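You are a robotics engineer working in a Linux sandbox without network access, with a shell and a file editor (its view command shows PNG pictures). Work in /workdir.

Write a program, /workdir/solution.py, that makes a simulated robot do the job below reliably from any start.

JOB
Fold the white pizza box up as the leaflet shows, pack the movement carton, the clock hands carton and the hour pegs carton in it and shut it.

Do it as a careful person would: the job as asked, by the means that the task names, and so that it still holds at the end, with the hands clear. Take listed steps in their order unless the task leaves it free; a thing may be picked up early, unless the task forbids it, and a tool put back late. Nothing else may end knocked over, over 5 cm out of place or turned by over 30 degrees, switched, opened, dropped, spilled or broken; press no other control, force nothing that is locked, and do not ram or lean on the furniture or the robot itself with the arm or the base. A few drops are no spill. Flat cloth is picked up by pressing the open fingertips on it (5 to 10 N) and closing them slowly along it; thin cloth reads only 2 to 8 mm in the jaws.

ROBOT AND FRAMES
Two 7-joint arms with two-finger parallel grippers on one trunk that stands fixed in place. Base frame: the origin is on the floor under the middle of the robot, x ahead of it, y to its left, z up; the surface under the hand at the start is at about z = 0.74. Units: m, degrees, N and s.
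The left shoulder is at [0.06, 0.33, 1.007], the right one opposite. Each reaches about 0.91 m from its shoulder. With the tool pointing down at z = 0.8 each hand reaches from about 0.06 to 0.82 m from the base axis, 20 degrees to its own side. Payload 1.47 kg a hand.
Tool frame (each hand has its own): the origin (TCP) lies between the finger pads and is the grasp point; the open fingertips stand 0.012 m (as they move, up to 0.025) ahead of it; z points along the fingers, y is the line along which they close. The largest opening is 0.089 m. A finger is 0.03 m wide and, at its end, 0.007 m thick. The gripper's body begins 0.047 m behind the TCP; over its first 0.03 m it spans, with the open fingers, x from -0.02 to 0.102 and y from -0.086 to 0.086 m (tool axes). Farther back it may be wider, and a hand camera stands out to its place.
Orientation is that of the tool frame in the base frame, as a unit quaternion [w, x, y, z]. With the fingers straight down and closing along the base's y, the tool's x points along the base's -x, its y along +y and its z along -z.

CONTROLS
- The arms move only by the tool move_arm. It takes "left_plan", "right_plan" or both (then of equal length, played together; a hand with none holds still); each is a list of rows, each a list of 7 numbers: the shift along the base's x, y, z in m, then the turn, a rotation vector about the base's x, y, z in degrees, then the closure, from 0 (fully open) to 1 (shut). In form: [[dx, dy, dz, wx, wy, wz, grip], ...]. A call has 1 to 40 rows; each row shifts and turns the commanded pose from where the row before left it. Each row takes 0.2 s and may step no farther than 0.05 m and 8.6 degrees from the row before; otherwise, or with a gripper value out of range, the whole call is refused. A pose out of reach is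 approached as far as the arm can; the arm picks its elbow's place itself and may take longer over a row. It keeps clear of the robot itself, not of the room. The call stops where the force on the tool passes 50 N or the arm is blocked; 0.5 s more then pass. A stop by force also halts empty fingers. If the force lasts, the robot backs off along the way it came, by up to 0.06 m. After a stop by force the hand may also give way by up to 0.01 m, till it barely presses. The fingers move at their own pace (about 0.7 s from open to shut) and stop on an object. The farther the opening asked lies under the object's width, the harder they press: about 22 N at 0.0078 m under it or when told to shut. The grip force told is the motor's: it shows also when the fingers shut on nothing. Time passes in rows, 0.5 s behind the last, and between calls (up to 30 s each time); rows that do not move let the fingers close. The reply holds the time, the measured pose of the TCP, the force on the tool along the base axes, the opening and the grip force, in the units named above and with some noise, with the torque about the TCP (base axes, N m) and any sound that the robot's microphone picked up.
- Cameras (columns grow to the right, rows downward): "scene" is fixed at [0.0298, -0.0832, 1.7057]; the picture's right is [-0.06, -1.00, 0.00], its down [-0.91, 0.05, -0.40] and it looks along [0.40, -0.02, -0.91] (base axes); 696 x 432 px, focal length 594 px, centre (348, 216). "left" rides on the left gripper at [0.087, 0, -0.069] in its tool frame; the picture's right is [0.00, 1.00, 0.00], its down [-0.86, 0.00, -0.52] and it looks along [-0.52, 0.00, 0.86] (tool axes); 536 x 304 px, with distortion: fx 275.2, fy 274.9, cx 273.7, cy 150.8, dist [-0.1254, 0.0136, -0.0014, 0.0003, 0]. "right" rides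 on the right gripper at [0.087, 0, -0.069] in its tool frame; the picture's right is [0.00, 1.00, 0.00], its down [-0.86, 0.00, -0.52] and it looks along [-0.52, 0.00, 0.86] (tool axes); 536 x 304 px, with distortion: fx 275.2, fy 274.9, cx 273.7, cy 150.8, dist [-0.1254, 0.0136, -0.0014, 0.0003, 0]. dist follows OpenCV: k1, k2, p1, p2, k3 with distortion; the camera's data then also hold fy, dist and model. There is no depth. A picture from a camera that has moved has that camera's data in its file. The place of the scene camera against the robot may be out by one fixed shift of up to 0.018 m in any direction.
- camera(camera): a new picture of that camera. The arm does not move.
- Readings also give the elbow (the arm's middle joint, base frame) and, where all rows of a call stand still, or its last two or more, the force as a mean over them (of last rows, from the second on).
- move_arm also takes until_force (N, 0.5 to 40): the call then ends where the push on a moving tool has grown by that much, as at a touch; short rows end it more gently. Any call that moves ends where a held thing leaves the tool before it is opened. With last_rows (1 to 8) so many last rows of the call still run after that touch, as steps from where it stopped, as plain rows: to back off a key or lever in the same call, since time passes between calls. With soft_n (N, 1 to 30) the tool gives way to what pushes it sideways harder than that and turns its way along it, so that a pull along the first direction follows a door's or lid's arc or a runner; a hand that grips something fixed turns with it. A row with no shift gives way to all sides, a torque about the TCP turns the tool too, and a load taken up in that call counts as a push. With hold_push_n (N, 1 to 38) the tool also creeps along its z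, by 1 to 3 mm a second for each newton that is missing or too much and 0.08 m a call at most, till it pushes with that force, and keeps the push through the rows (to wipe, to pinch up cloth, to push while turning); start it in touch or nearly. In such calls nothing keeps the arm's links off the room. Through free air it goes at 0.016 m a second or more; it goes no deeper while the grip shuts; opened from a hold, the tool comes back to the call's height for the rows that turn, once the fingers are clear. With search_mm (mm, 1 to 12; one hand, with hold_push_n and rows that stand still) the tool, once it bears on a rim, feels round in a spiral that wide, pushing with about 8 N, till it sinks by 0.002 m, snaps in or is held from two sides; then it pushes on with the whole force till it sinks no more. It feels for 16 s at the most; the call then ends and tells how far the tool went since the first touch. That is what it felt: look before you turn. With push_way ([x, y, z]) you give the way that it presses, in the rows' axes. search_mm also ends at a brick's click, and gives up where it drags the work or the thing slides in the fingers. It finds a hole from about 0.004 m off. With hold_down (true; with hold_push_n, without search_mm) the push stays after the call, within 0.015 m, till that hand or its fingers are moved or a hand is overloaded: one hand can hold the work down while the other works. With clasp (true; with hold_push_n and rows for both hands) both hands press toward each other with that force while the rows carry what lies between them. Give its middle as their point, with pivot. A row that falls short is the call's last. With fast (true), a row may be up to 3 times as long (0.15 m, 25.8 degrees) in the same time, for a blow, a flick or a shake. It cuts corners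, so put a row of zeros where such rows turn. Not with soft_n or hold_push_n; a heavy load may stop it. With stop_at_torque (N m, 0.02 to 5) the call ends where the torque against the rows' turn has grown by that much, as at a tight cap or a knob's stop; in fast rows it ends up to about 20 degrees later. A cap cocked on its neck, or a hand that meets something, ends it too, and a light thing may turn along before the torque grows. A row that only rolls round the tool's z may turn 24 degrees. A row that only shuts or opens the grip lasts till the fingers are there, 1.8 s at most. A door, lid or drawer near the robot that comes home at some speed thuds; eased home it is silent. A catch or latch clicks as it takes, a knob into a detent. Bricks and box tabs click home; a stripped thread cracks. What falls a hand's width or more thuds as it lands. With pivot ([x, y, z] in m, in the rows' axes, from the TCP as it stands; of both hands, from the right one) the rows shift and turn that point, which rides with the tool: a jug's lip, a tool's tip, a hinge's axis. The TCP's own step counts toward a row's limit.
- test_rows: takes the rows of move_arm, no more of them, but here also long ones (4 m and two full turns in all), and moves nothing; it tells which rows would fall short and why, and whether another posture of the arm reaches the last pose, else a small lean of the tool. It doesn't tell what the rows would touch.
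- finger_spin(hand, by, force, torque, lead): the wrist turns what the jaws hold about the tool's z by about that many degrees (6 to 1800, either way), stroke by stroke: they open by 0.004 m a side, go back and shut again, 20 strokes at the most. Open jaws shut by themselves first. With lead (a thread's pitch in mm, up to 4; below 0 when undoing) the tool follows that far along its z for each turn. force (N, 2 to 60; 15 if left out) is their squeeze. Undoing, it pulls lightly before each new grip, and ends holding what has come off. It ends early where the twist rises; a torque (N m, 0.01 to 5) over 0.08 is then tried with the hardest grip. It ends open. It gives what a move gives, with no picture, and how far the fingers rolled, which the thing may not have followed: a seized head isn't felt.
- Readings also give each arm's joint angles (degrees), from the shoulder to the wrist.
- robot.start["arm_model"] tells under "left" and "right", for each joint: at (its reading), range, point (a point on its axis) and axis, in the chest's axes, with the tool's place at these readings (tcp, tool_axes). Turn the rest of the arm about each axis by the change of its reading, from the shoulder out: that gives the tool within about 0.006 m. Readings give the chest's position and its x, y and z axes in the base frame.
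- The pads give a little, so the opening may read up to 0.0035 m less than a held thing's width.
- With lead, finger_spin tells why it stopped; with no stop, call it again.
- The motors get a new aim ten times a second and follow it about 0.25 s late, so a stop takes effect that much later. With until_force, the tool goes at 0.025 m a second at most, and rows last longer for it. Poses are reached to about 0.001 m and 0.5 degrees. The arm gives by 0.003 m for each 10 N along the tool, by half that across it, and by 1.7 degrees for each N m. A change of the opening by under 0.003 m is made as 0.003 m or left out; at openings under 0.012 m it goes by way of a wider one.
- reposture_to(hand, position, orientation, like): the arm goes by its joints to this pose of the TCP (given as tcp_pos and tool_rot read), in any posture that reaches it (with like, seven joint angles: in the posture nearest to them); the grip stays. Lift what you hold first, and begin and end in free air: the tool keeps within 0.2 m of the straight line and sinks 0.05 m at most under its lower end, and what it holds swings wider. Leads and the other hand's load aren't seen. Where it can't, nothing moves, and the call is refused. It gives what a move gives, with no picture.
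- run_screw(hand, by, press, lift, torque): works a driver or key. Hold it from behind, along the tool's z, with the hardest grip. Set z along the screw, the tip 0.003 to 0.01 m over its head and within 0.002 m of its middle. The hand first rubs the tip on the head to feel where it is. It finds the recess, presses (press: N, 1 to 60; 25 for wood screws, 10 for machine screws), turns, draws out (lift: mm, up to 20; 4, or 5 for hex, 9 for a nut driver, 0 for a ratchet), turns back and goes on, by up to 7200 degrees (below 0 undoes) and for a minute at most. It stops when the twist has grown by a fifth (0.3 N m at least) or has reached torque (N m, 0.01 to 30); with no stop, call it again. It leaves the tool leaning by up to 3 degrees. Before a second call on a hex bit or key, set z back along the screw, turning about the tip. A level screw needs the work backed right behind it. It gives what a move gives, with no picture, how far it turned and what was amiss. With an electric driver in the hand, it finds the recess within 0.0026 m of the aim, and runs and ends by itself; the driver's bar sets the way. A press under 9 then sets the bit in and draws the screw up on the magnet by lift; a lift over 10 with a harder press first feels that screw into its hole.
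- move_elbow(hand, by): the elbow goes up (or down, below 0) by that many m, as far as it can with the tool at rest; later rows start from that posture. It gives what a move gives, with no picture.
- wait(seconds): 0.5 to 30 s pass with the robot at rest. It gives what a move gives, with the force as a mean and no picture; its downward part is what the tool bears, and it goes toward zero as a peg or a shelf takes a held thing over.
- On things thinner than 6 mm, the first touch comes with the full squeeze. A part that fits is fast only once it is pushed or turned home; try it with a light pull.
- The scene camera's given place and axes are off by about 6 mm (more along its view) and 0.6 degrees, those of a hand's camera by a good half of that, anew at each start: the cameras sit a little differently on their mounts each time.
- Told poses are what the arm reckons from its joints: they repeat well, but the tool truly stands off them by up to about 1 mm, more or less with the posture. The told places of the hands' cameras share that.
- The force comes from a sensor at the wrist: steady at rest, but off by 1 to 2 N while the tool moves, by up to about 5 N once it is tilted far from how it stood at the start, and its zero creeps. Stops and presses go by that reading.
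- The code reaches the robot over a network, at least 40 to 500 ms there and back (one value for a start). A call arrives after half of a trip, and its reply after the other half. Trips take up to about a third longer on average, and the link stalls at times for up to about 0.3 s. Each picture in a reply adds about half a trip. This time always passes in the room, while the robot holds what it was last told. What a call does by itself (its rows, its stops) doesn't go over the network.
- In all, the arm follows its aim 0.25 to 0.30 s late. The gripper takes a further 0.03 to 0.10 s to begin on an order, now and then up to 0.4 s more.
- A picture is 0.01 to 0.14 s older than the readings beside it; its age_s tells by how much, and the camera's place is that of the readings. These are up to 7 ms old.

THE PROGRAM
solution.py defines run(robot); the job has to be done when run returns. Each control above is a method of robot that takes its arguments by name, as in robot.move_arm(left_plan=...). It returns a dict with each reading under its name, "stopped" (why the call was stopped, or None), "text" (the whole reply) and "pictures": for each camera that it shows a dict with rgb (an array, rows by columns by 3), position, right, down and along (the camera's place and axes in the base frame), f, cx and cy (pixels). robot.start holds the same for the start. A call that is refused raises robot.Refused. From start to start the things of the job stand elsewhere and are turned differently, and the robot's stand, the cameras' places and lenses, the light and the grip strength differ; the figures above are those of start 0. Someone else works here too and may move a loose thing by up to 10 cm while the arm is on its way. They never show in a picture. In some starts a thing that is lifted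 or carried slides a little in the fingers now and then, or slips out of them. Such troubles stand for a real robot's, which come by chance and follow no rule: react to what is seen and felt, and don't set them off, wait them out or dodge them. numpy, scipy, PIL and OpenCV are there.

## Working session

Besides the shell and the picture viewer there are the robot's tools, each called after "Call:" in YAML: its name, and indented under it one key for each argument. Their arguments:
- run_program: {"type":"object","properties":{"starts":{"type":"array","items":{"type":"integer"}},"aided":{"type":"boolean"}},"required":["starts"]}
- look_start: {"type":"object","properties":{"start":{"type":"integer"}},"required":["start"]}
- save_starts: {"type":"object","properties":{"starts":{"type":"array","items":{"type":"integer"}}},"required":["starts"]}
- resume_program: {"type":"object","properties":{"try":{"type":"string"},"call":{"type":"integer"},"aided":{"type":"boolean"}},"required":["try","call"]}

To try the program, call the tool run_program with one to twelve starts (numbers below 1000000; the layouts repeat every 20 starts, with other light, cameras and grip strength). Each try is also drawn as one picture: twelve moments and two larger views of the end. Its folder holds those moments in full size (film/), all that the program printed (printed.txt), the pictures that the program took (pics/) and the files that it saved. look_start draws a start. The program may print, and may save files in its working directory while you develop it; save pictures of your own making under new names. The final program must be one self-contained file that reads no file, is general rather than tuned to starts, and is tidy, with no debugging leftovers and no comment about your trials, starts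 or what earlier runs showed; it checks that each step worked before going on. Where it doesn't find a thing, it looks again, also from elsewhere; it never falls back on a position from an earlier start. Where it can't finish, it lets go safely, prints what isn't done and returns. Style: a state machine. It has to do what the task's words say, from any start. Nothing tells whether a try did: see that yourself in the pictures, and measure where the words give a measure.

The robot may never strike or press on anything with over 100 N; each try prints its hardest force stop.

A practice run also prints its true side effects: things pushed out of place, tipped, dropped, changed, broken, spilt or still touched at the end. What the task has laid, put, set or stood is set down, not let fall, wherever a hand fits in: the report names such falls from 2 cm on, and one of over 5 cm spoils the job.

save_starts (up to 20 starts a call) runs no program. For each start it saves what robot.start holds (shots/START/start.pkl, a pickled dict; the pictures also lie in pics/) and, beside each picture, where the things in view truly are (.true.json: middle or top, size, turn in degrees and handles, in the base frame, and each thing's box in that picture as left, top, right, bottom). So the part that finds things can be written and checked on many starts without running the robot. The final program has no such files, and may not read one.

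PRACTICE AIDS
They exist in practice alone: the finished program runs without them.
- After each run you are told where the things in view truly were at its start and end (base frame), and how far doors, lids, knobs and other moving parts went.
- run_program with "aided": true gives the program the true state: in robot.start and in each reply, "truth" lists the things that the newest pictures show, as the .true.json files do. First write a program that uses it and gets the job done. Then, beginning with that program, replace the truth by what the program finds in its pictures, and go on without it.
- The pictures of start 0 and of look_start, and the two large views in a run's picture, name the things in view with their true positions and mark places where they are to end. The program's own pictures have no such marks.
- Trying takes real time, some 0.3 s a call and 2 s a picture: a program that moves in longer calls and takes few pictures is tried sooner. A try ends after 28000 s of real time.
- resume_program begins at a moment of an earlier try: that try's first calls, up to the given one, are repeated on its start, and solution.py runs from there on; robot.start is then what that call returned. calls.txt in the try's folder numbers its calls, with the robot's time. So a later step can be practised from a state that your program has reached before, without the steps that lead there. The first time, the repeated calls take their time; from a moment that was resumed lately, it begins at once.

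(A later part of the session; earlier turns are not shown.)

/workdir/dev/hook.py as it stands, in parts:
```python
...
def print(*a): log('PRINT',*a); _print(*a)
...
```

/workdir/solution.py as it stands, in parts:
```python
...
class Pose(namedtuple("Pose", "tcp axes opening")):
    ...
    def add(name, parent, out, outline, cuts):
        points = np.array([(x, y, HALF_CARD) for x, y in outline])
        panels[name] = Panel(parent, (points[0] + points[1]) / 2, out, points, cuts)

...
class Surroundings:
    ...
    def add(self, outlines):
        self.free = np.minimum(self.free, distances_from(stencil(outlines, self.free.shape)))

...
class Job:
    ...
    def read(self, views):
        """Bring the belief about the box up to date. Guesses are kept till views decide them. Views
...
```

View /workdir/runs/094_start218/film.png

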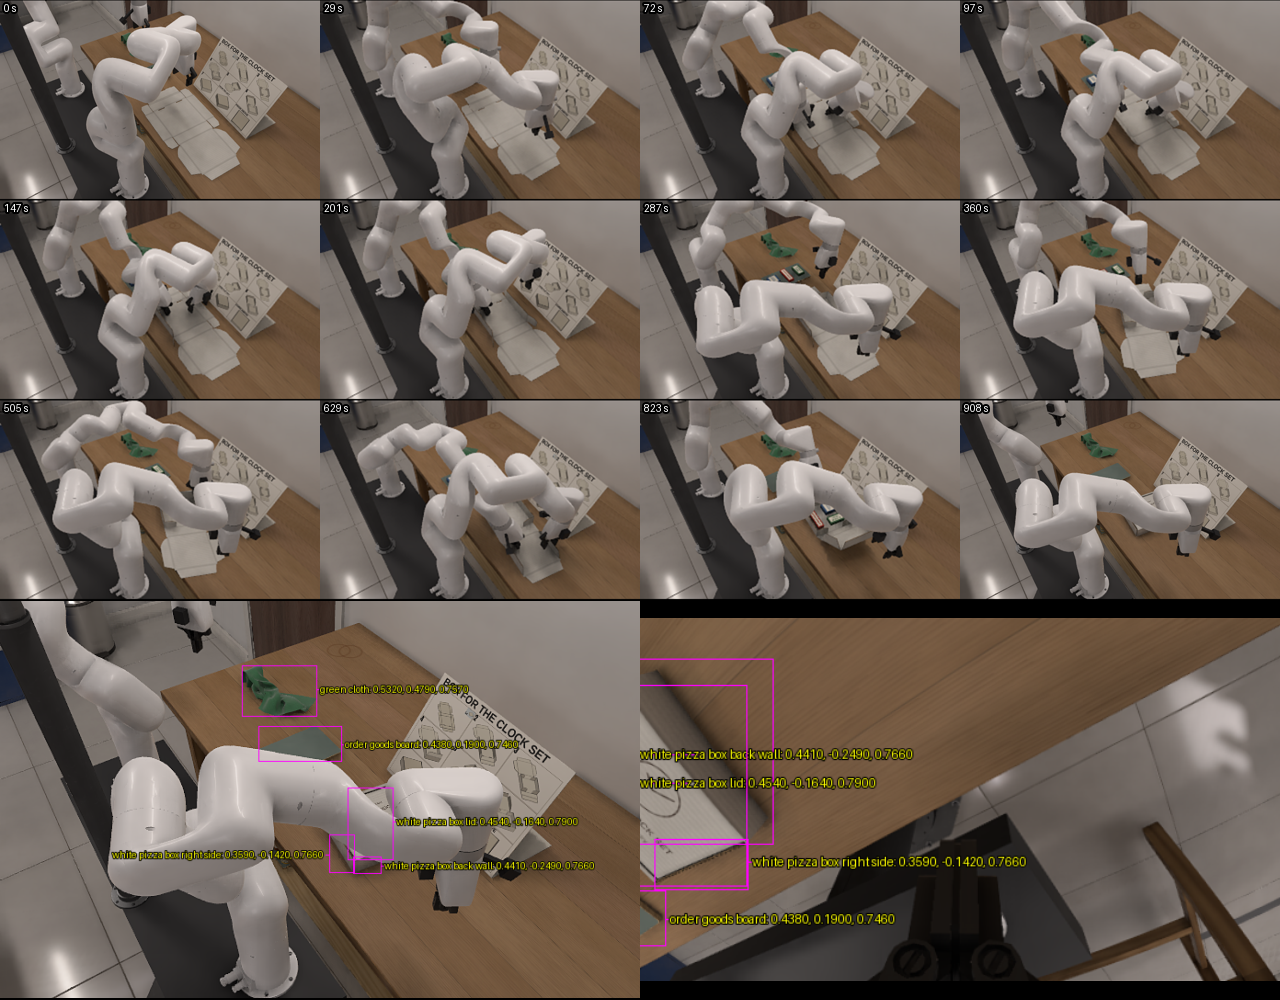

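```bash
cd /workdir; cat src/d_vision.py
```

```text
# ---------------------------------------------------------------- pictures

WOOD = vec(1, 0.81, 0.62)


class View:
    """One picture of a hand camera. All pictures of that camera share its mount: its error
    against the hand (a shift and a turn in camera axes), then the arm's error in x and y."""

    def __init__(self, picture, mount, balls, around=None):
        self.rgb = picture["rgb"].astype(np.float32)
        self.mount = mount
        self.position = vec(*picture["position"]) * 1000 - TABLE
        self.axes = np.array([picture[key] for key in ("right", "down", "along")])
        self.focal = vec(picture["f"], picture.get("fy", picture["f"]))
        self.centre = vec(picture["cx"], picture["cy"])
        self.dist = vec(*picture.get("dist", [0] * 5))
        self.clear = self.clear_of(balls, around)
        self.table_edge = around.edge if around else 0
        self.red = self.rgb[..., 0].copy()
        self.wood = self.wood_colour()
        self.rgb *= np.float32(WOOD * self.wood[0] / self.wood)
        self.pale = self.rgb[..., 2] - np.float32(WOOD[2]) * self.red

    def wood_colour(self):
        """The colour of the wood, which is the brownest part of the picture; it tells the cast."""
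        lit = self.rgb[(self.red > 40) & (self.red < 250) & (self.clear > 0)][::7]
        green, blue = lit[:, 1:].T / lit[:, 0]
        warm = (green > 0.62) & (green < 1) & (blue < green - 0.1)
        if warm.sum() < 400:
            return 120 * WOOD
        brown = warm & (blue < 1.4 * np.sort(blue[warm])[200])
        return np.median(lit[brown, 0]) * vec(1, np.median(green[brown]), np.median(blue[brown]))

    def clear_of(self, balls, around):
        """1 where neither the robot nor the leaflet stands in the picture."""
        height, width = self.rgb.shape[:2]
        pixels = np.mgrid[1.5:width:4, 1.5:height:4].T
        rays = unit(self.rays(pixels.reshape(-1, 2)))
        offsets, radii = balls[:, :3] - self.position, balls[:, 3]
        ahead = rays @ offsets.T
        outside = np.linalg.norm(offsets, axis=1) > radii + 5
        hidden = ((dot(offsets, offsets) - ahead ** 2 < radii ** 2) & (ahead > 0) & outside).any(1)
        if around:
            hidden |= around.leaflet_hit(self.position, rays)
        small = cv2.erode((~hidden).reshape(pixels.shape[:2]).astype(np.float32), np.ones((3, 3)))
        clear = cv2.resize(small, (width, height), interpolation=cv2.INTER_NEAREST)
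        clear[:4] = clear[-4:] = clear[:, :4] = clear[:, -4:] = 0
        return clear

    @property
    def eye(self):
        return self.position + self.mount[:3] @ self.axes + vec(*self.mount[6:], 0)

    def has_table_behind(self, points):
        sight = points - self.eye
        x, y, _ = (self.eye + sight * self.eye[2] / np.maximum(-sight[:, 2:], 1e-3)).T
        return (x > self.table_edge) & (x < 1000) & (abs(y) < 700)

    def rays(self, pixels):
        flat = cv2.undistortPoints(((pixels - self.centre) / self.focal)[:, None], np.eye(3), self.dist)
        return np.column_stack([flat[:, 0], np.ones(len(pixels))]) @ turn_by(self.mount[3:6]) @ self.axes

    def project(self, points):
        """Pixels of world points; those far outside the view come out far outside the picture."""
        seen = (points - self.eye) @ (turn_by(self.mount[3:6]) @ self.axes).T
        depth = np.maximum(seen[..., 2], 1e-3)
        x, y = np.clip(seen[..., 0] / depth, -1.8, 1.8), np.clip(seen[..., 1] / depth, -1.8, 1.8)
        k1, k2, p1, p2, k3 = self.dist
        r2 = x * x + y * y
        gain = np.where(r2 < 3, 1 + k1 * r2 + k2 * r2 ** 2 + k3 * r2 ** 3, 2)
        return self.centre + self.focal * np.stack(
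            [x * gain + 2 * p1 * x * y + p2 * (r2 + 2 * x * x),
             y * gain + p1 * (r2 + 2 * y * y) + 2 * p2 * x * y], -1)


def sample(image, pixels):
    """Values of an image at a table of pixels; 0 outside."""
    if not pixels.size:
        return np.zeros(pixels.shape[:-1] + image.shape[2:])
    return cv2.remap(image, pixels.astype(np.float32), None, cv2.INTER_LINEAR)


# ---------------------------------------------------------------- fitting the box to pictures

Edges = namedtuple("Edges", "panels flat pixels normals steep")


def expected_edges(view, box):
    """Points of the box's outline where this view should show white card next to something
    duller: a cut edge, the table, or a part in shade. Normals point from white to dull."""
    axes = box.frames()[0][SAMPLE_PANEL]
    face, out = axes[:, :, 2], np.einsum("nij,nj->ni", axes, SAMPLE_OUT)
    sight = box.points() - view.eye
    pixel = np.linalg.norm(sight, axis=1) / view.focal[0]
    sight = unit(sight)
    across = unit(np.cross(sight, np.cross(face, out)))
    cut_shows = SAMPLE_CUT & (dot(out, sight) < 0) & (abs(dot(face, across)) * 2 * HALF_CARD > 1.5 * pixel)
    toward_eye = -np.sign(dot(face, sight))
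    rows = np.concatenate([np.arange(len(face)), np.flatnonzero(cut_shows)])
    sides = np.concatenate([toward_eye, -toward_eye[cut_shows]])
    flat = SAMPLE_POINT[rows] + Z * HALF_CARD * sides[:, None]
    points = box.points(SAMPLE_PANEL[rows], flat)
    pixels = view.project(points)
    keep = sample(view.clear, pixels[None])[0] > 0.99
    rows, sides, flat, points, pixels = (a[keep] for a in (rows, sides, flat, points, pixels))
    panels, cut_shows, across, face, out = (a[rows] for a in (SAMPLE_PANEL, cut_shows, across, face, out))
    dull = across * np.sign(np.where(cut_shows, -sides * dot(face, across), dot(out, across)))[:, None]
    inner, outer = (points + way * dull * pixel[rows, None] for way in (-4, 4))
    upward = sides * face[:, 2]
    on_table = view.has_table_behind(points) & np.isinf(box.hits(view.eye, outer).min(1)) & (upward > -0.2)
    on_shade = box.in_shade(view.eye, outer) & (upward > 0.75) & (points[:, 2] > 10)
    blocked = box.hits(view.eye, points, grow=2)
    blocked[np.arange(len(panels)), panels] = np.inf
    keep = (blocked.min(1) > -1) & np.isfinite(box.hits(view.eye, inner).min(1)) & (cut_shows | on_table | on_shade)
    tangents = view.project(points + np.cross(dull, unit(points - view.eye))) - pixels
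    normals = unit(tangents[:, ::-1] * (1, -1))
    normals *= np.sign(dot(normals, view.project(points + dull) - pixels))[:, None]
    return Edges(panels[keep], flat[keep], pixels[keep], normals[keep], abs(upward[keep]) < 0.5)


def edge_profiles(view, edges, reach):
    """Steps (pixels) along the normals, the drop from white to dull at each, and where that is an edge."""
    steps = np.arange(-reach - 3, reach + 3.25, 0.5)
    lines = edges.pixels[:, None] + steps[:, None] * edges.normals[:, None]
    aside = (edges.normals[:, ::-1] * (1.5, -1.5))[:, None]
    pale = sum(sample(view.pale, lines + k * aside) for k in (-1, 0, 1)) / 3
    white = sum(pale[:, k:len(steps) - 10 + k] for k in range(4)) / 4
    dull = sum(pale[:, 10 - k:len(steps) - k] for k in range(4)) / 4
    drop = (white - dull) * (sample(view.clear, lines[:, 5:-5]) > 0.99)
    return steps[5:-5], drop, (drop > 3 + 0.08 * sample(view.red, lines[:, :-10])) & (drop > 0.35 * white)


def match_edges(view, edges, reach):
    """How many pixels along its normal each expected edge is seen, and whether it is seen."""
    steps, drop, strong = edge_profiles(view, edges, reach)
    rows, best = np.arange(len(drop)), (drop * np.exp(-0.5 * (steps / (reach + 1)) ** 2))[:, 1:-1].argmax(1) + 1
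    before, peak, after = (drop[rows, best + k] for k in (-1, 0, 1))
    finer = np.clip((after - before) / np.maximum(2 * (2 * peak - before - after), 1e-3), -1, 1)
    return steps[best] + 0.5 * finer, strong[rows, best] & (peak >= 0.97 * np.maximum(before, after))


def edge_tally(views, box, reach=1.5, steep_weight=1):
    """Per panel, how many edge points the views should show and how many they do. A steep face may
    be too dark for its edges to show; those of them that are missing count by the given weight."""
    expected, found = np.zeros((2, len(NAMES)))
    for view in views:
        edges = expected_edges(view, box)
        seen = match_edges(view, edges, reach)[1]
        np.add.at(expected, edges.panels, np.where(edges.steep & ~seen, steep_weight, 1))
        np.add.at(found, edges.panels, seen)
    return expected, found


def fit_box(views, box, doubts, reaches, drift=30, mounts=(), loose=()):
    """The box that fits the views best. doubts says by how many degrees creases may differ from
    the belief, drift by how many mm the place may. Given mounts are fitted too; loose panels are
    left out."""
    names = list(doubts)
    known = 3 + len(names)
    prior = np.concatenate([box.place, [box.angles[name] for name in names], np.zeros(8 * len(mounts))])
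    sigma = np.concatenate([[drift, drift, drift / 3], list(doubts.values()), [4, 4, 6, 0.4, 0.4, 0.4, 2, 2] * len(mounts)])
    values = np.concatenate([prior[:known], *mounts])

    def guess(values):
        for mount, part in zip(mounts, values[known:].reshape(-1, 8)):
            mount[:] = part
        return box.but(zip(names, values[3:known]), values[:3])

    def misses(values):
        trial = guess(values)
        return np.concatenate([dot(view.project(trial.points(edges.panels, edges.flat)) - edges.pixels,
                                   edges.normals) - offsets for view, edges, offsets in matches])

    for reach in reaches:
        matches = []
        for view in views:
            edges = expected_edges(view, guess(values))
            offsets, seen = match_edges(view, edges, reach)
            seen &= ~np.isin(edges.panels, loose)
            matches.append((view, Edges(*(a[seen] for a in edges)), offsets[seen]))
        miss = misses(values)
        slopes = np.column_stack([(misses(values + 0.01 * e) - miss) / 0.01 for e in np.eye(len(values))])
        step = np.zeros(len(values))
        for scale in (reach, reach / 2, reach / 4, reach / 4):
            weights = 0.2 / (1 + ((miss + slopes @ step) / max(scale, 0.7)) ** 2) ** 2
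            stiffness = (slopes.T * weights) @ slopes + np.diag(sigma ** -2.0)
            step = np.linalg.solve(stiffness, (prior - values) / sigma ** 2 - (slopes.T * weights) @ miss)
        values = values + step
    return guess(values)


def agreement(views, box):
    """Grows with every expected edge that the views show and falls with every one they lack."""
    expected, found = edge_tally(views, box, 2.5)
    return found.sum() - 0.4 * expected.sum()


def share_seen(views, box, reach=2.5, loose=(), steep_weight=1):
    """The share of the expected edges that is seen, with or without those of the loose panels."""
    expected, found = tally = np.array(edge_tally(views, box, reach, steep_weight))
    firm_expected, firm_found = np.delete(tally, list(loose), 1)
    return max(found.sum() / max(expected.sum(), 30), firm_found.sum() / max(firm_expected.sum(), 70))


def hidden_outline(views, box):
    """Points of the box's outline that the views should show and hardly any does."""
    points = box.points()
    expected, found = np.zeros((2, len(points)))
    for view in views:
        edges = expected_edges(view, box)
        near = np.linalg.norm(points[:, None] - box.points(edges.panels, edges.flat), axis=-1) < 10
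        expected += near.sum(1)
        found += near[:, match_edges(view, edges, 2.5)[1]].sum(1)
    return points[(expected > 5) & (found < 0.2 * expected)]


def other_places(views, box, loose):
    """The two best places nearby for the box, by a vote of all edges but those of the loose panels."""
    shifts = np.mgrid[-48:49:2, -48:49:2, -8:9].reshape(3, -1).T
    votes = -np.linalg.norm(shifts * (1, 1, 3), axis=1) / 5
    for view in views:
        edges = expected_edges(view, box)
        edges = Edges(*(a[~np.isin(edges.panels, loose)] for a in edges))
        slopes = [dot(view.project(box.but(place=box.place + way).points(edges.panels, edges.flat)) - edges.pixels,
                      edges.normals) for way in (X, Y, Z)]
        steps, _, strong = edge_profiles(view, edges, 80)
        for slope, there in zip(np.transpose(slopes), strong):
            votes += np.interp(shifts @ slope, steps, there, 0, 0)
    for _ in range(2):
        shift = shifts[votes.argmax()]
        votes[np.linalg.norm(shifts - shift, axis=1) < 8] = -np.inf
        yield box.place + shift


def drifts(box):
    """How raised sides and their open ears may stand otherwise than believed, till the front wall holds them."""
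    sides = [side for side in EARS if box.angles[side]]
    return ([{side: box.angles[side] + by} for side in sides for by in (-10, -5, 5, 10)]
            + [{ear: bend for ear in EARS[side] if box.angles[ear] < 10} for side in sides for bend in (-12, -22, -32)])


def read_box(views, box, guesses):
    """The box as the views show it, near where it was and with its creases as they were or as
    in one of the guesses, and its lead over the guesses that differ much from it. None if the
    views do not show it there."""
    if not guesses and box.angles["front wall"] < 75:
        guesses = drifts(box)
    firm = SQUARED if box.angles["front wall"] > 80 else {}
    box = box.but(firm)
    doubts = ({name: 3 for name, angle in box.angles.items() if angle and name not in firm}
              | {name: 8 for guess in guesses for name in guess})
    loose = np.unique(SAMPLE_PANEL[np.any([box.shifts(box.but(guess)) > 12 for guess in [{}, *guesses]], 0)])
    best, score = None, -np.inf
    for rank, place in enumerate(itertools.chain([box.place], other_places(views, box, loose))):
        start, handicap = box.but(place=place), min(rank, 1) * (5 + np.linalg.norm((place - box.place) * (1, 1, 3)) / 4)
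        placed = fit_box(views, start, {}, (5, 3), 1.6, loose=loose)
        likely = sorted(guesses, key=lambda guess: -agreement(views, placed.but(guess)))
        for guess in [{}, *likely[:3]]:
            fit = fit_box(views, start.but(guess), doubts, (7, 4, 3, 2.5), 3 if rank else 1.6)
            if agreement(views, fit) - handicap > score:
                best, score = fit, agreement(views, fit) - handicap
        if share_seen(views, best) > 0.8:
            break
    moved = np.linalg.norm((best.place - box.place)[:2])
    if share_seen(views, best, 4, loose, ramp(moved, (5, 10), (0.4, 1))) < ramp(moved, (5, 10), (0.55, 0.7)):
        expected, found = np.sum(edge_tally(views, box, 4, 0.4), 1)
        return box if expected < min(20 + 2.5 * found, 50) else None, 0
    rivals = [agreement(views, rival) for rival in map(best.but, guesses) if np.sum(rival.shifts(best) > 12) > 5]
    return best, agreement(views, best) - max(rivals, default=-np.inf)
```

```bash
cd /workdir; cat src/e_scene.py; cat dev/ed.py
```

```text
# ---------------------------------------------------------------- the table and what is on it

CELL = 4.0
MAP_CORNER = vec(60, -900)
MAP_POINTS = np.dstack([*np.mgrid[60:1000:CELL, -900:700:CELL], np.zeros((235, 400))])
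LEAFLET_HALF, LEAFLET_HEIGHT, LEAFLET_DEPTH, LEAFLET_LEAN = 210, 265, 195, 27
CLUTTER_HEIGHT = 36


def cells(points):
    """Map pixels (column, row) of world points."""
    return ((points[..., :2] - MAP_CORNER) / CELL)[..., ::-1]


def table_map(views):
    """Seen from above: 1 where something lies, -1 where any view shows bare wood, else 0."""
    wood, seen = np.zeros((2, *MAP_POINTS.shape[:2]), bool)
    for view in views:
        pixels = view.project(MAP_POINTS)
        clear, rgb = sample(view.clear, pixels) > 0.99, sample(view.rgb, pixels)
        red, green = rgb[..., 0], rgb[..., 1]
        brown = sample(view.pale, pixels) < np.minimum(0.15 * view.wood[0], 0.16 * red)
        wood |= clear & brown & (green > 0.7 * red) & (red > 25)
        seen |= clear
    return np.where(wood, -1, seen).astype(np.float32)


def near_edge(covered):
    """The x at which the wood begins."""
    wood = (covered[:, abs(MAP_POINTS[0, :, 1]) < 500] < 0).mean(1)
    begins = np.convolve(wood, np.repeat([1, -1], 8), "valid")[:90].argmax() + 7.5
    return MAP_CORNER[0] + CELL * begins


def stencil(outlines, shape, shift=0):
    mask = np.zeros(shape, np.uint8)
    for outline in outlines:
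        corners = np.round((cells(outline) + shift) * 16).astype(np.int32)
        cv2.fillConvexPoly(mask, cv2.convexHull(corners), 1, shift=4)
    return mask


def distances_from(mask):
    return CELL * (cv2.distanceTransform(1 - mask, cv2.DIST_L2, 5) - 0.5)


def best_place(covered, outlines, yaws, unknown=(), within=None):
    """Score (up to 2) and place at which outlines fit the map best: covered inside, bare
    around. Nothing counts inside the unknown outlines; within masks the places to try."""
    half = int(max(np.linalg.norm(outline[:, :2], axis=1).max() for outline in outlines) / CELL) + 6
    padded, shape = np.pad(covered, half), (2 * half + 1,) * 2
    shift = half - cells(np.zeros(3))
    best = (-np.inf, None)
    for yaw in yaws:
        inside, left_out = (stencil([to_world((0, 0, yaw), outline) for outline in group], shape, shift)
                            for group in (outlines, unknown))
        around = cv2.dilate(inside, np.ones((9, 9))) & ~inside & ~left_out
        pattern = (inside / inside.sum() - around / around.sum()).astype(np.float32)
        _, score, _, (column, row) = cv2.minMaxLoc(cv2.matchTemplate(padded, pattern, cv2.TM_CCORR), within)
        if score > best[0]:
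            best = (score, vec(*MAP_POINTS[row, column, :2], wrap(yaw)))
    return best


def rectangle(x0, x1, half):
    return np.array([(x0, -half, 0), (x1, -half, 0), (x1, half, 0), (x0, half, 0)], float)


def find_box(views, last=None):
    """The flat blank anywhere, or the box as it was last seen within 150 mm of that place; None
    if it is not in the views. A raised lid hides some of the table behind the box."""
    covered, box = table_map(views), last or Box((0, 0, 0))
    covered[MAP_POINTS[..., 0] < near_edge(covered)] = 0
    within = np.uint8(np.linalg.norm(MAP_POINTS[..., :2] - box.place[:2], axis=-1) < 150) if last else None
    outlines = box.but(place=(0, 0, 0)).outlines()
    low = [outline for outline in outlines if outline[:, 2].max() < 60]
    behind = [rectangle(-160, 160, 140) - 230 * Y] * (len(low) < len(outlines))
    score, place = best_place(covered, low, box.place[2] + (np.arange(-45, 46, 3) if last else np.arange(0, 360, 3)), behind, within)
    return box.but(place=place) if score > 1.1 else None


class Surroundings:
    """What hands and box have to keep clear of: table edge, leaflet and low things."""

    def __init__(self, views, box):
        covered = table_map(views)
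        self.edge = near_edge(covered)
        own = cv2.dilate(stencil(box.outlines(), covered.shape), np.ones((5, 5))) > 0
        covered[own | (MAP_POINTS[..., 0] < self.edge + 8)] = -1
        score, self.leaflet = best_place(covered, [rectangle(0, 40, LEAFLET_HALF)], np.arange(-30, 31, 1.5),
                                         unknown=[rectangle(20, 80, LEAFLET_HALF + 40)])
        if score < 1.3:
            raise Trouble("the leaflet is not in view")
        clutter = cv2.morphologyEx((covered > 0).astype(np.uint8), cv2.MORPH_OPEN, np.ones((3, 3)))
        self.free = distances_from(cv2.morphologyEx(clutter, cv2.MORPH_CLOSE, np.ones((13, 13))))

    def add(self, outlines):
        self.free = np.minimum(self.free, distances_from(stencil(outlines, self.free.shape)))

    def leaflet_hit(self, eye, rays):
        start, ways = to_local(self.leaflet, eye), rays @ turn(Z, self.leaflet[2])
        face = vec(-cos(LEAFLET_LEAN), 0, sin(LEAFLET_LEAN))
        far = -(start @ face) / (ways @ face - 1e-9)
        _, aside, height = (start + far[:, None] * ways).T
        return (far > 0) & (abs(aside) < LEAFLET_HALF) & (height > 0) & (height < LEAFLET_HEIGHT)

    def room(self, points):
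        """How far points are from the leaflet and from the low things."""
        depth, aside, height = np.moveaxis(to_local(self.leaflet, points), -1, 0)
        face = height * sin(LEAFLET_LEAN) - depth * cos(LEAFLET_LEAN)
        beyond = np.stack([face, abs(aside) - LEAFLET_HALF, height - LEAFLET_HEIGHT, depth - LEAFLET_DEPTH])
        leaflet = np.linalg.norm(beyond.clip(0), axis=0) + np.minimum(beyond.max(0), 0)
        column, row = np.moveaxis(np.round(cells(points)).astype(int), -1, 0)
        free = self.free[row.clip(0, self.free.shape[0] - 1), column.clip(0, self.free.shape[1] - 1)]
        return leaflet, np.hypot(free.clip(0), (height - CLUTTER_HEIGHT).clip(0))


# ---------------------------------------------------------------- the cartons

Carton = namedtuple("Carton", "name size channel spot")
CARTONS = [Carton("movement carton", vec(58, 58, 22), 2, vec(30, 33, 90)),
           Carton("clock hands carton", vec(105, 32, 16), 0, vec(-57, -4, 90)),
           Carton("hour pegs carton", vec(75, 42, 18), 1, vec(30, -40, 0))]
WAYS_ROUND = np.array([heading(angle)[:2] for angle in range(0, 360, 10)])
BLOCK_CORNERS = np.array(list(itertools.product((-0.5, 0.5), repeat=3)))


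def block_corners(size, middle, axes):
    return middle + (BLOCK_CORNERS * size) @ axes.T


def ways_up(size):
    """Orders of a carton's edges, height last, in which it fits under the lid."""
    return [order for order in ([0, 1, 2], [0, 2, 1]) if size[order[2]] < 45]


class Sighting(namedtuple("Sighting", "place floor size misfit tilt", defaults=[np.inf, np.zeros(3)])):
    """A carton as if it lay flat on a floor, and the rotation vector that tips it about its middle."""

    @classmethod
    def of_block(cls, size, middle, axes, misfit):
        order = max(ways_up(size), key=lambda order: abs(axes[2, order[2]]))
        up = axes[:, order[2]] * math.copysign(1, axes[2, order[2]])
        tilt = unit(np.cross(Z, up)) * math.degrees(math.acos(min(up[2], 1)))
        place = vec(*middle[:2], heading_of(axes[:, 0] @ turn_by(tilt)))
        return cls(place, middle[2] - size[order[2]] / 2, size[order], misfit, tilt)

    @property
    def askew(self):
        return np.linalg.norm(self.tilt) > 12 or self.tilt.any() and self.floor > 18

    @property
    def middle(self):
        return vec(*self.place[:2], self.floor + self.size[2] / 2)

    @property
    def axes(self):
        return turn_by(self.tilt) @ turn(Z, self.place[2])

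    @property
    def corners(self):
        return block_corners(self.size, self.middle, self.axes)


def carton_outlines(view, carton):
    """Outlines (pixels) of the patches of the carton's colour, and whether they carry a pale label."""
    rgb = cv2.GaussianBlur(view.rgb, (0, 0), 0.7) + 3
    red, green, blue = np.moveaxis(rgb, -1, 0)
    mask = [(red > 1.5 * green) & (red > 1.5 * blue),
            (green > 1.18 * red) & (green > 1.11 * blue),
            (blue > 1.3 * red) & (blue > 1.13 * green)][carton.channel] & (rgb.max(-1) > 22)
    mask = cv2.morphologyEx(mask.astype(np.uint8), cv2.MORPH_CLOSE, np.ones((3, 3)))
    for contour in cv2.findContours(mask, cv2.RETR_EXTERNAL, cv2.CHAIN_APPROX_SIMPLE)[0]:
        hull = cv2.convexHull(contour)
        if cv2.contourArea(hull) > 300:
            inside = cv2.fillConvexPoly(np.zeros_like(mask), hull, 1) > 0
            label = inside & (mask == 0) & (rgb.min(-1) > 0.6 * rgb.max(-1))
            yield hull[:, 0].astype(float), label.sum() > 0.12 * inside.sum()


class Patch:
    """An outline in a view: where it would lie at a height, how far it reaches in each way round,
    and whether it is whole there or may be cut short."""

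    def __init__(self, view, box, outline, height):
        spans, rays = outline @ WAYS_ROUND.T, view.rays(outline)
        self.points = view.eye + rays * ((height - view.eye[2]) / np.minimum(rays[:, 2:], -0.1))
        whole = (sample(view.clear, outline[None])[0] > 0.99) & (box.hits(view.eye, self.points, grow=4).min(1) > 0)
        self.whole = (whole & np.roll(whole, 1) & np.roll(whole, -1))[spans.argmax(0)]
        self.view, self.reaches, self.scale = view, spans.max(0) + 0.5, max(np.ptp(spans, axis=0).mean() / 90, 1)

    def misses(self, corners, blur=0.7):
        miss = (self.view.project(corners) @ WAYS_ROUND.T).max(0) - self.reaches - blur
        return np.where(self.whole | (miss < 0), miss, 0.1 * miss)


def fit_flat(patch, size, floor, doubt):
    """Where a block of that size lies if the patch is its own; doubt is how unsure the height of
    its floor is."""
    (x, y), (length, width), yaw = cv2.minAreaRect(patch.points[:, :2].astype(np.float32))
    if patch.whole.sum() < 8 or not 0.6 < max(length, width) / size[0] < 1.7:
        return Sighting(None, floor, size)

    def misses(values):
        return np.append(patch.misses(Sighting(values[:3], values[3], size).corners, values[4]),
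                         [(values[3] - floor) / doubt, 5 * (values[4] - 0.7)])

    fit = least_squares(misses, [x, y, yaw + 90 * (width > length), floor, 0.7], loss="soft_l1", max_nfev=30)
    misfit = np.sqrt(np.mean(fit.fun ** 2)) / patch.scale + 1 - patch.whole.mean() + abs(fit.x[3] - floor) / 40
    return Sighting(fit.x[:3], fit.x[3], size, misfit)


def find_carton(views, box, carton, floor=8, doubt=5):
    """The best sighting of a carton that lies flat or on its side, or None."""
    sightings = []
    for view in views:
        for outline, labelled in carton_outlines(view, carton):
            for size in carton.size[ways_up(carton.size)[:2 - labelled]]:
                sighting = fit_flat(Patch(view, box, outline, floor + 0.6 * size[2]), size, floor, doubt)
                sightings.append(sighting._replace(misfit=sighting.misfit + 1.2 * (not labelled)))
    return min((s for s in sightings if s.misfit < 3 and s.floor > -10), key=lambda s: s.misfit, default=None)


def fit_block(patches, size, middle, turns):
    """The pose of a block that fits the patches best, from the likeliest of some first guesses. Its
    lowest corner is likely to be down on something."""
    def misses(values, axes):
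        corners = block_corners(size, values[:3], turn_by(values[3:]) @ axes)
        return np.hstack([(corners[:, 2].min() - 6) / 6, *(patch.misses(corners) / patch.scale for patch in patches)])

    start = vec(*middle, 0, 0, 0)
    fit, axes = min(((least_squares(misses, start, args=[axes], loss="soft_l1", max_nfev=25), axes)
                     for axes in sorted(turns, key=lambda axes: abs(misses(start, axes)).sum())[:10]),
                    key=lambda entry: entry[0].cost)
    return Sighting.of_block(size, fit.x[:3], turn_by(fit.x[3:]) @ axes, np.sqrt(2 * fit.cost / len(fit.fun)))


def find_askew(views, box, carton, last=None):
    """A carton in any pose, where two or more views show it or about as it was last seen; else None."""
    patches = [Patch(view, box, outline, 12) for view in views for outline, _ in carton_outlines(view, carton)]
    patches = sorted((patch for patch in patches if patch.whole.any()), key=lambda patch: -patch.whole.sum())
    turns = [turn(Z, yaw) @ turn(axis, tilt) for yaw in range(0, 180, 30)
             for axis, tilts in ((X, (-45, 45, 90)), (Y, range(-60, 91, 30))) for tilt in tilts]
    sightings = []
    while patches:
        group = [p for p in patches if np.linalg.norm(p.points.mean(0) - patches[0].points.mean(0)) < 90]
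        patches = [patch for patch in patches if patch not in group]
        group = list({patch.view: patch for patch in sorted(group, key=lambda patch: patch.reaches.sum())}.values())
        if last:
            sightings.append(fit_block(group, last.size, last.middle, [last.axes]))
        elif len(group) > 1 and sum(patch.whole.sum() for patch in group) > 24:
            sights = unit(np.array([patch.points.mean(0) - patch.view.eye for patch in group]))
            across = np.eye(3) - sights[:, :, None] * sights[:, None]
            middle = np.linalg.solve(across.sum(0), sum(a @ patch.view.eye for a, patch in zip(across, group)))
            sightings.append(fit_block(group, carton.size, middle, turns))
    return min((s for s in sightings if s.misfit < 1.6 and -10 < s.floor < 70), key=lambda s: s.misfit, default=None)
import glob
def sub(f,a,b):
    f=glob.glob(f'/workdir/src/{f}*.py')[0] if len(f)==1 else f
    s=open(f).read(); assert s.count(a)>=1,(f,a); open(f,'w').write(s.replace(a,b,1))
def between(f,a,b,new):
    """replace from marker a up to (not including) marker b"""
    f=glob.glob(f'/workdir/src/{f}*.py')[0] if len(f)==1 else f
    s=open(f).read(); i=s.index(a); j=s.index(b,i+1) if b else len(s); open(f,'w').write(s[:i]+new+s[j:])
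```

```bash
cd /workdir; cp -r src /tmp/src_094; cp solution.py /tmp/solution_094.py; awk 'length>120{print FILENAME":"FNR": "length}' src/*.py | tr '\n' ' '; echo; python3 -m pyflakes solution.py 2>&1 | head; python3 - <<'E'
import ast,re,collections
s=open('/workdir/solution.py').read(); t=ast.parse(s)
words=collections.Counter(re.findall(r'[A-Za-z_]\w*',s))
names=set()
for n in ast.walk(t):
    if isinstance(n,(ast.FunctionDef,ast.ClassDef)): names.add(n.name)
    if isinstance(n,ast.Name) and isinstance(n.ctx,ast.Store): names.add(n.id)
    if isinstance(n,ast.Attribute) and isinstance(n.ctx,ast.Store): names.add(n.attr)
    if isinstance(n,ast.arg): names.add(n.arg)
print([n for n in names if words[n]<2])
for f in ast.walk(t):
    if isinstance(f,ast.FunctionDef):
        st={n.id for n in ast.walk(f) if isinstance(n,ast.Name) and isinstance(n.ctx,ast.Store)}|{a.arg for a in f.args.args}
        ld={n.id for n in ast.walk(f) if isinstance(n,ast.Name) and isinstance(n.ctx,ast.Load)}
        u=st-ld-{'_','self','cls'}
        if u: print(f.name,u)
E
```

```text
src/d_vision.py:162: 124 src/e_scene.py:78: 133 src/g_plan.py:62: 122 src/i_job.py:95: 123 src/i_job.py:96: 122 src/i_job.py:113: 124 src/i_job.py:124: 123 src/i_job.py:134: 123 src/i_job.py:233: 129 src/i_job.py:292: 121 src/i_job.py:327: 128 src/i_job.py:339: 121 src/i_job.py:348: 125 src/i_job.py:353: 130 src/i_job.py:365: 121 src/i_job.py:370: 131 src/i_job.py:400: 128 src/i_job.py:431: 129 src/i_job.py:470: 132 src/i_job.py:490: 123 src/i_job.py:504: 125 src/i_job.py:550: 124 
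python3.13: No module named pyflakes
['FINGERS', 'CAMERA_BALL', 'run']
```

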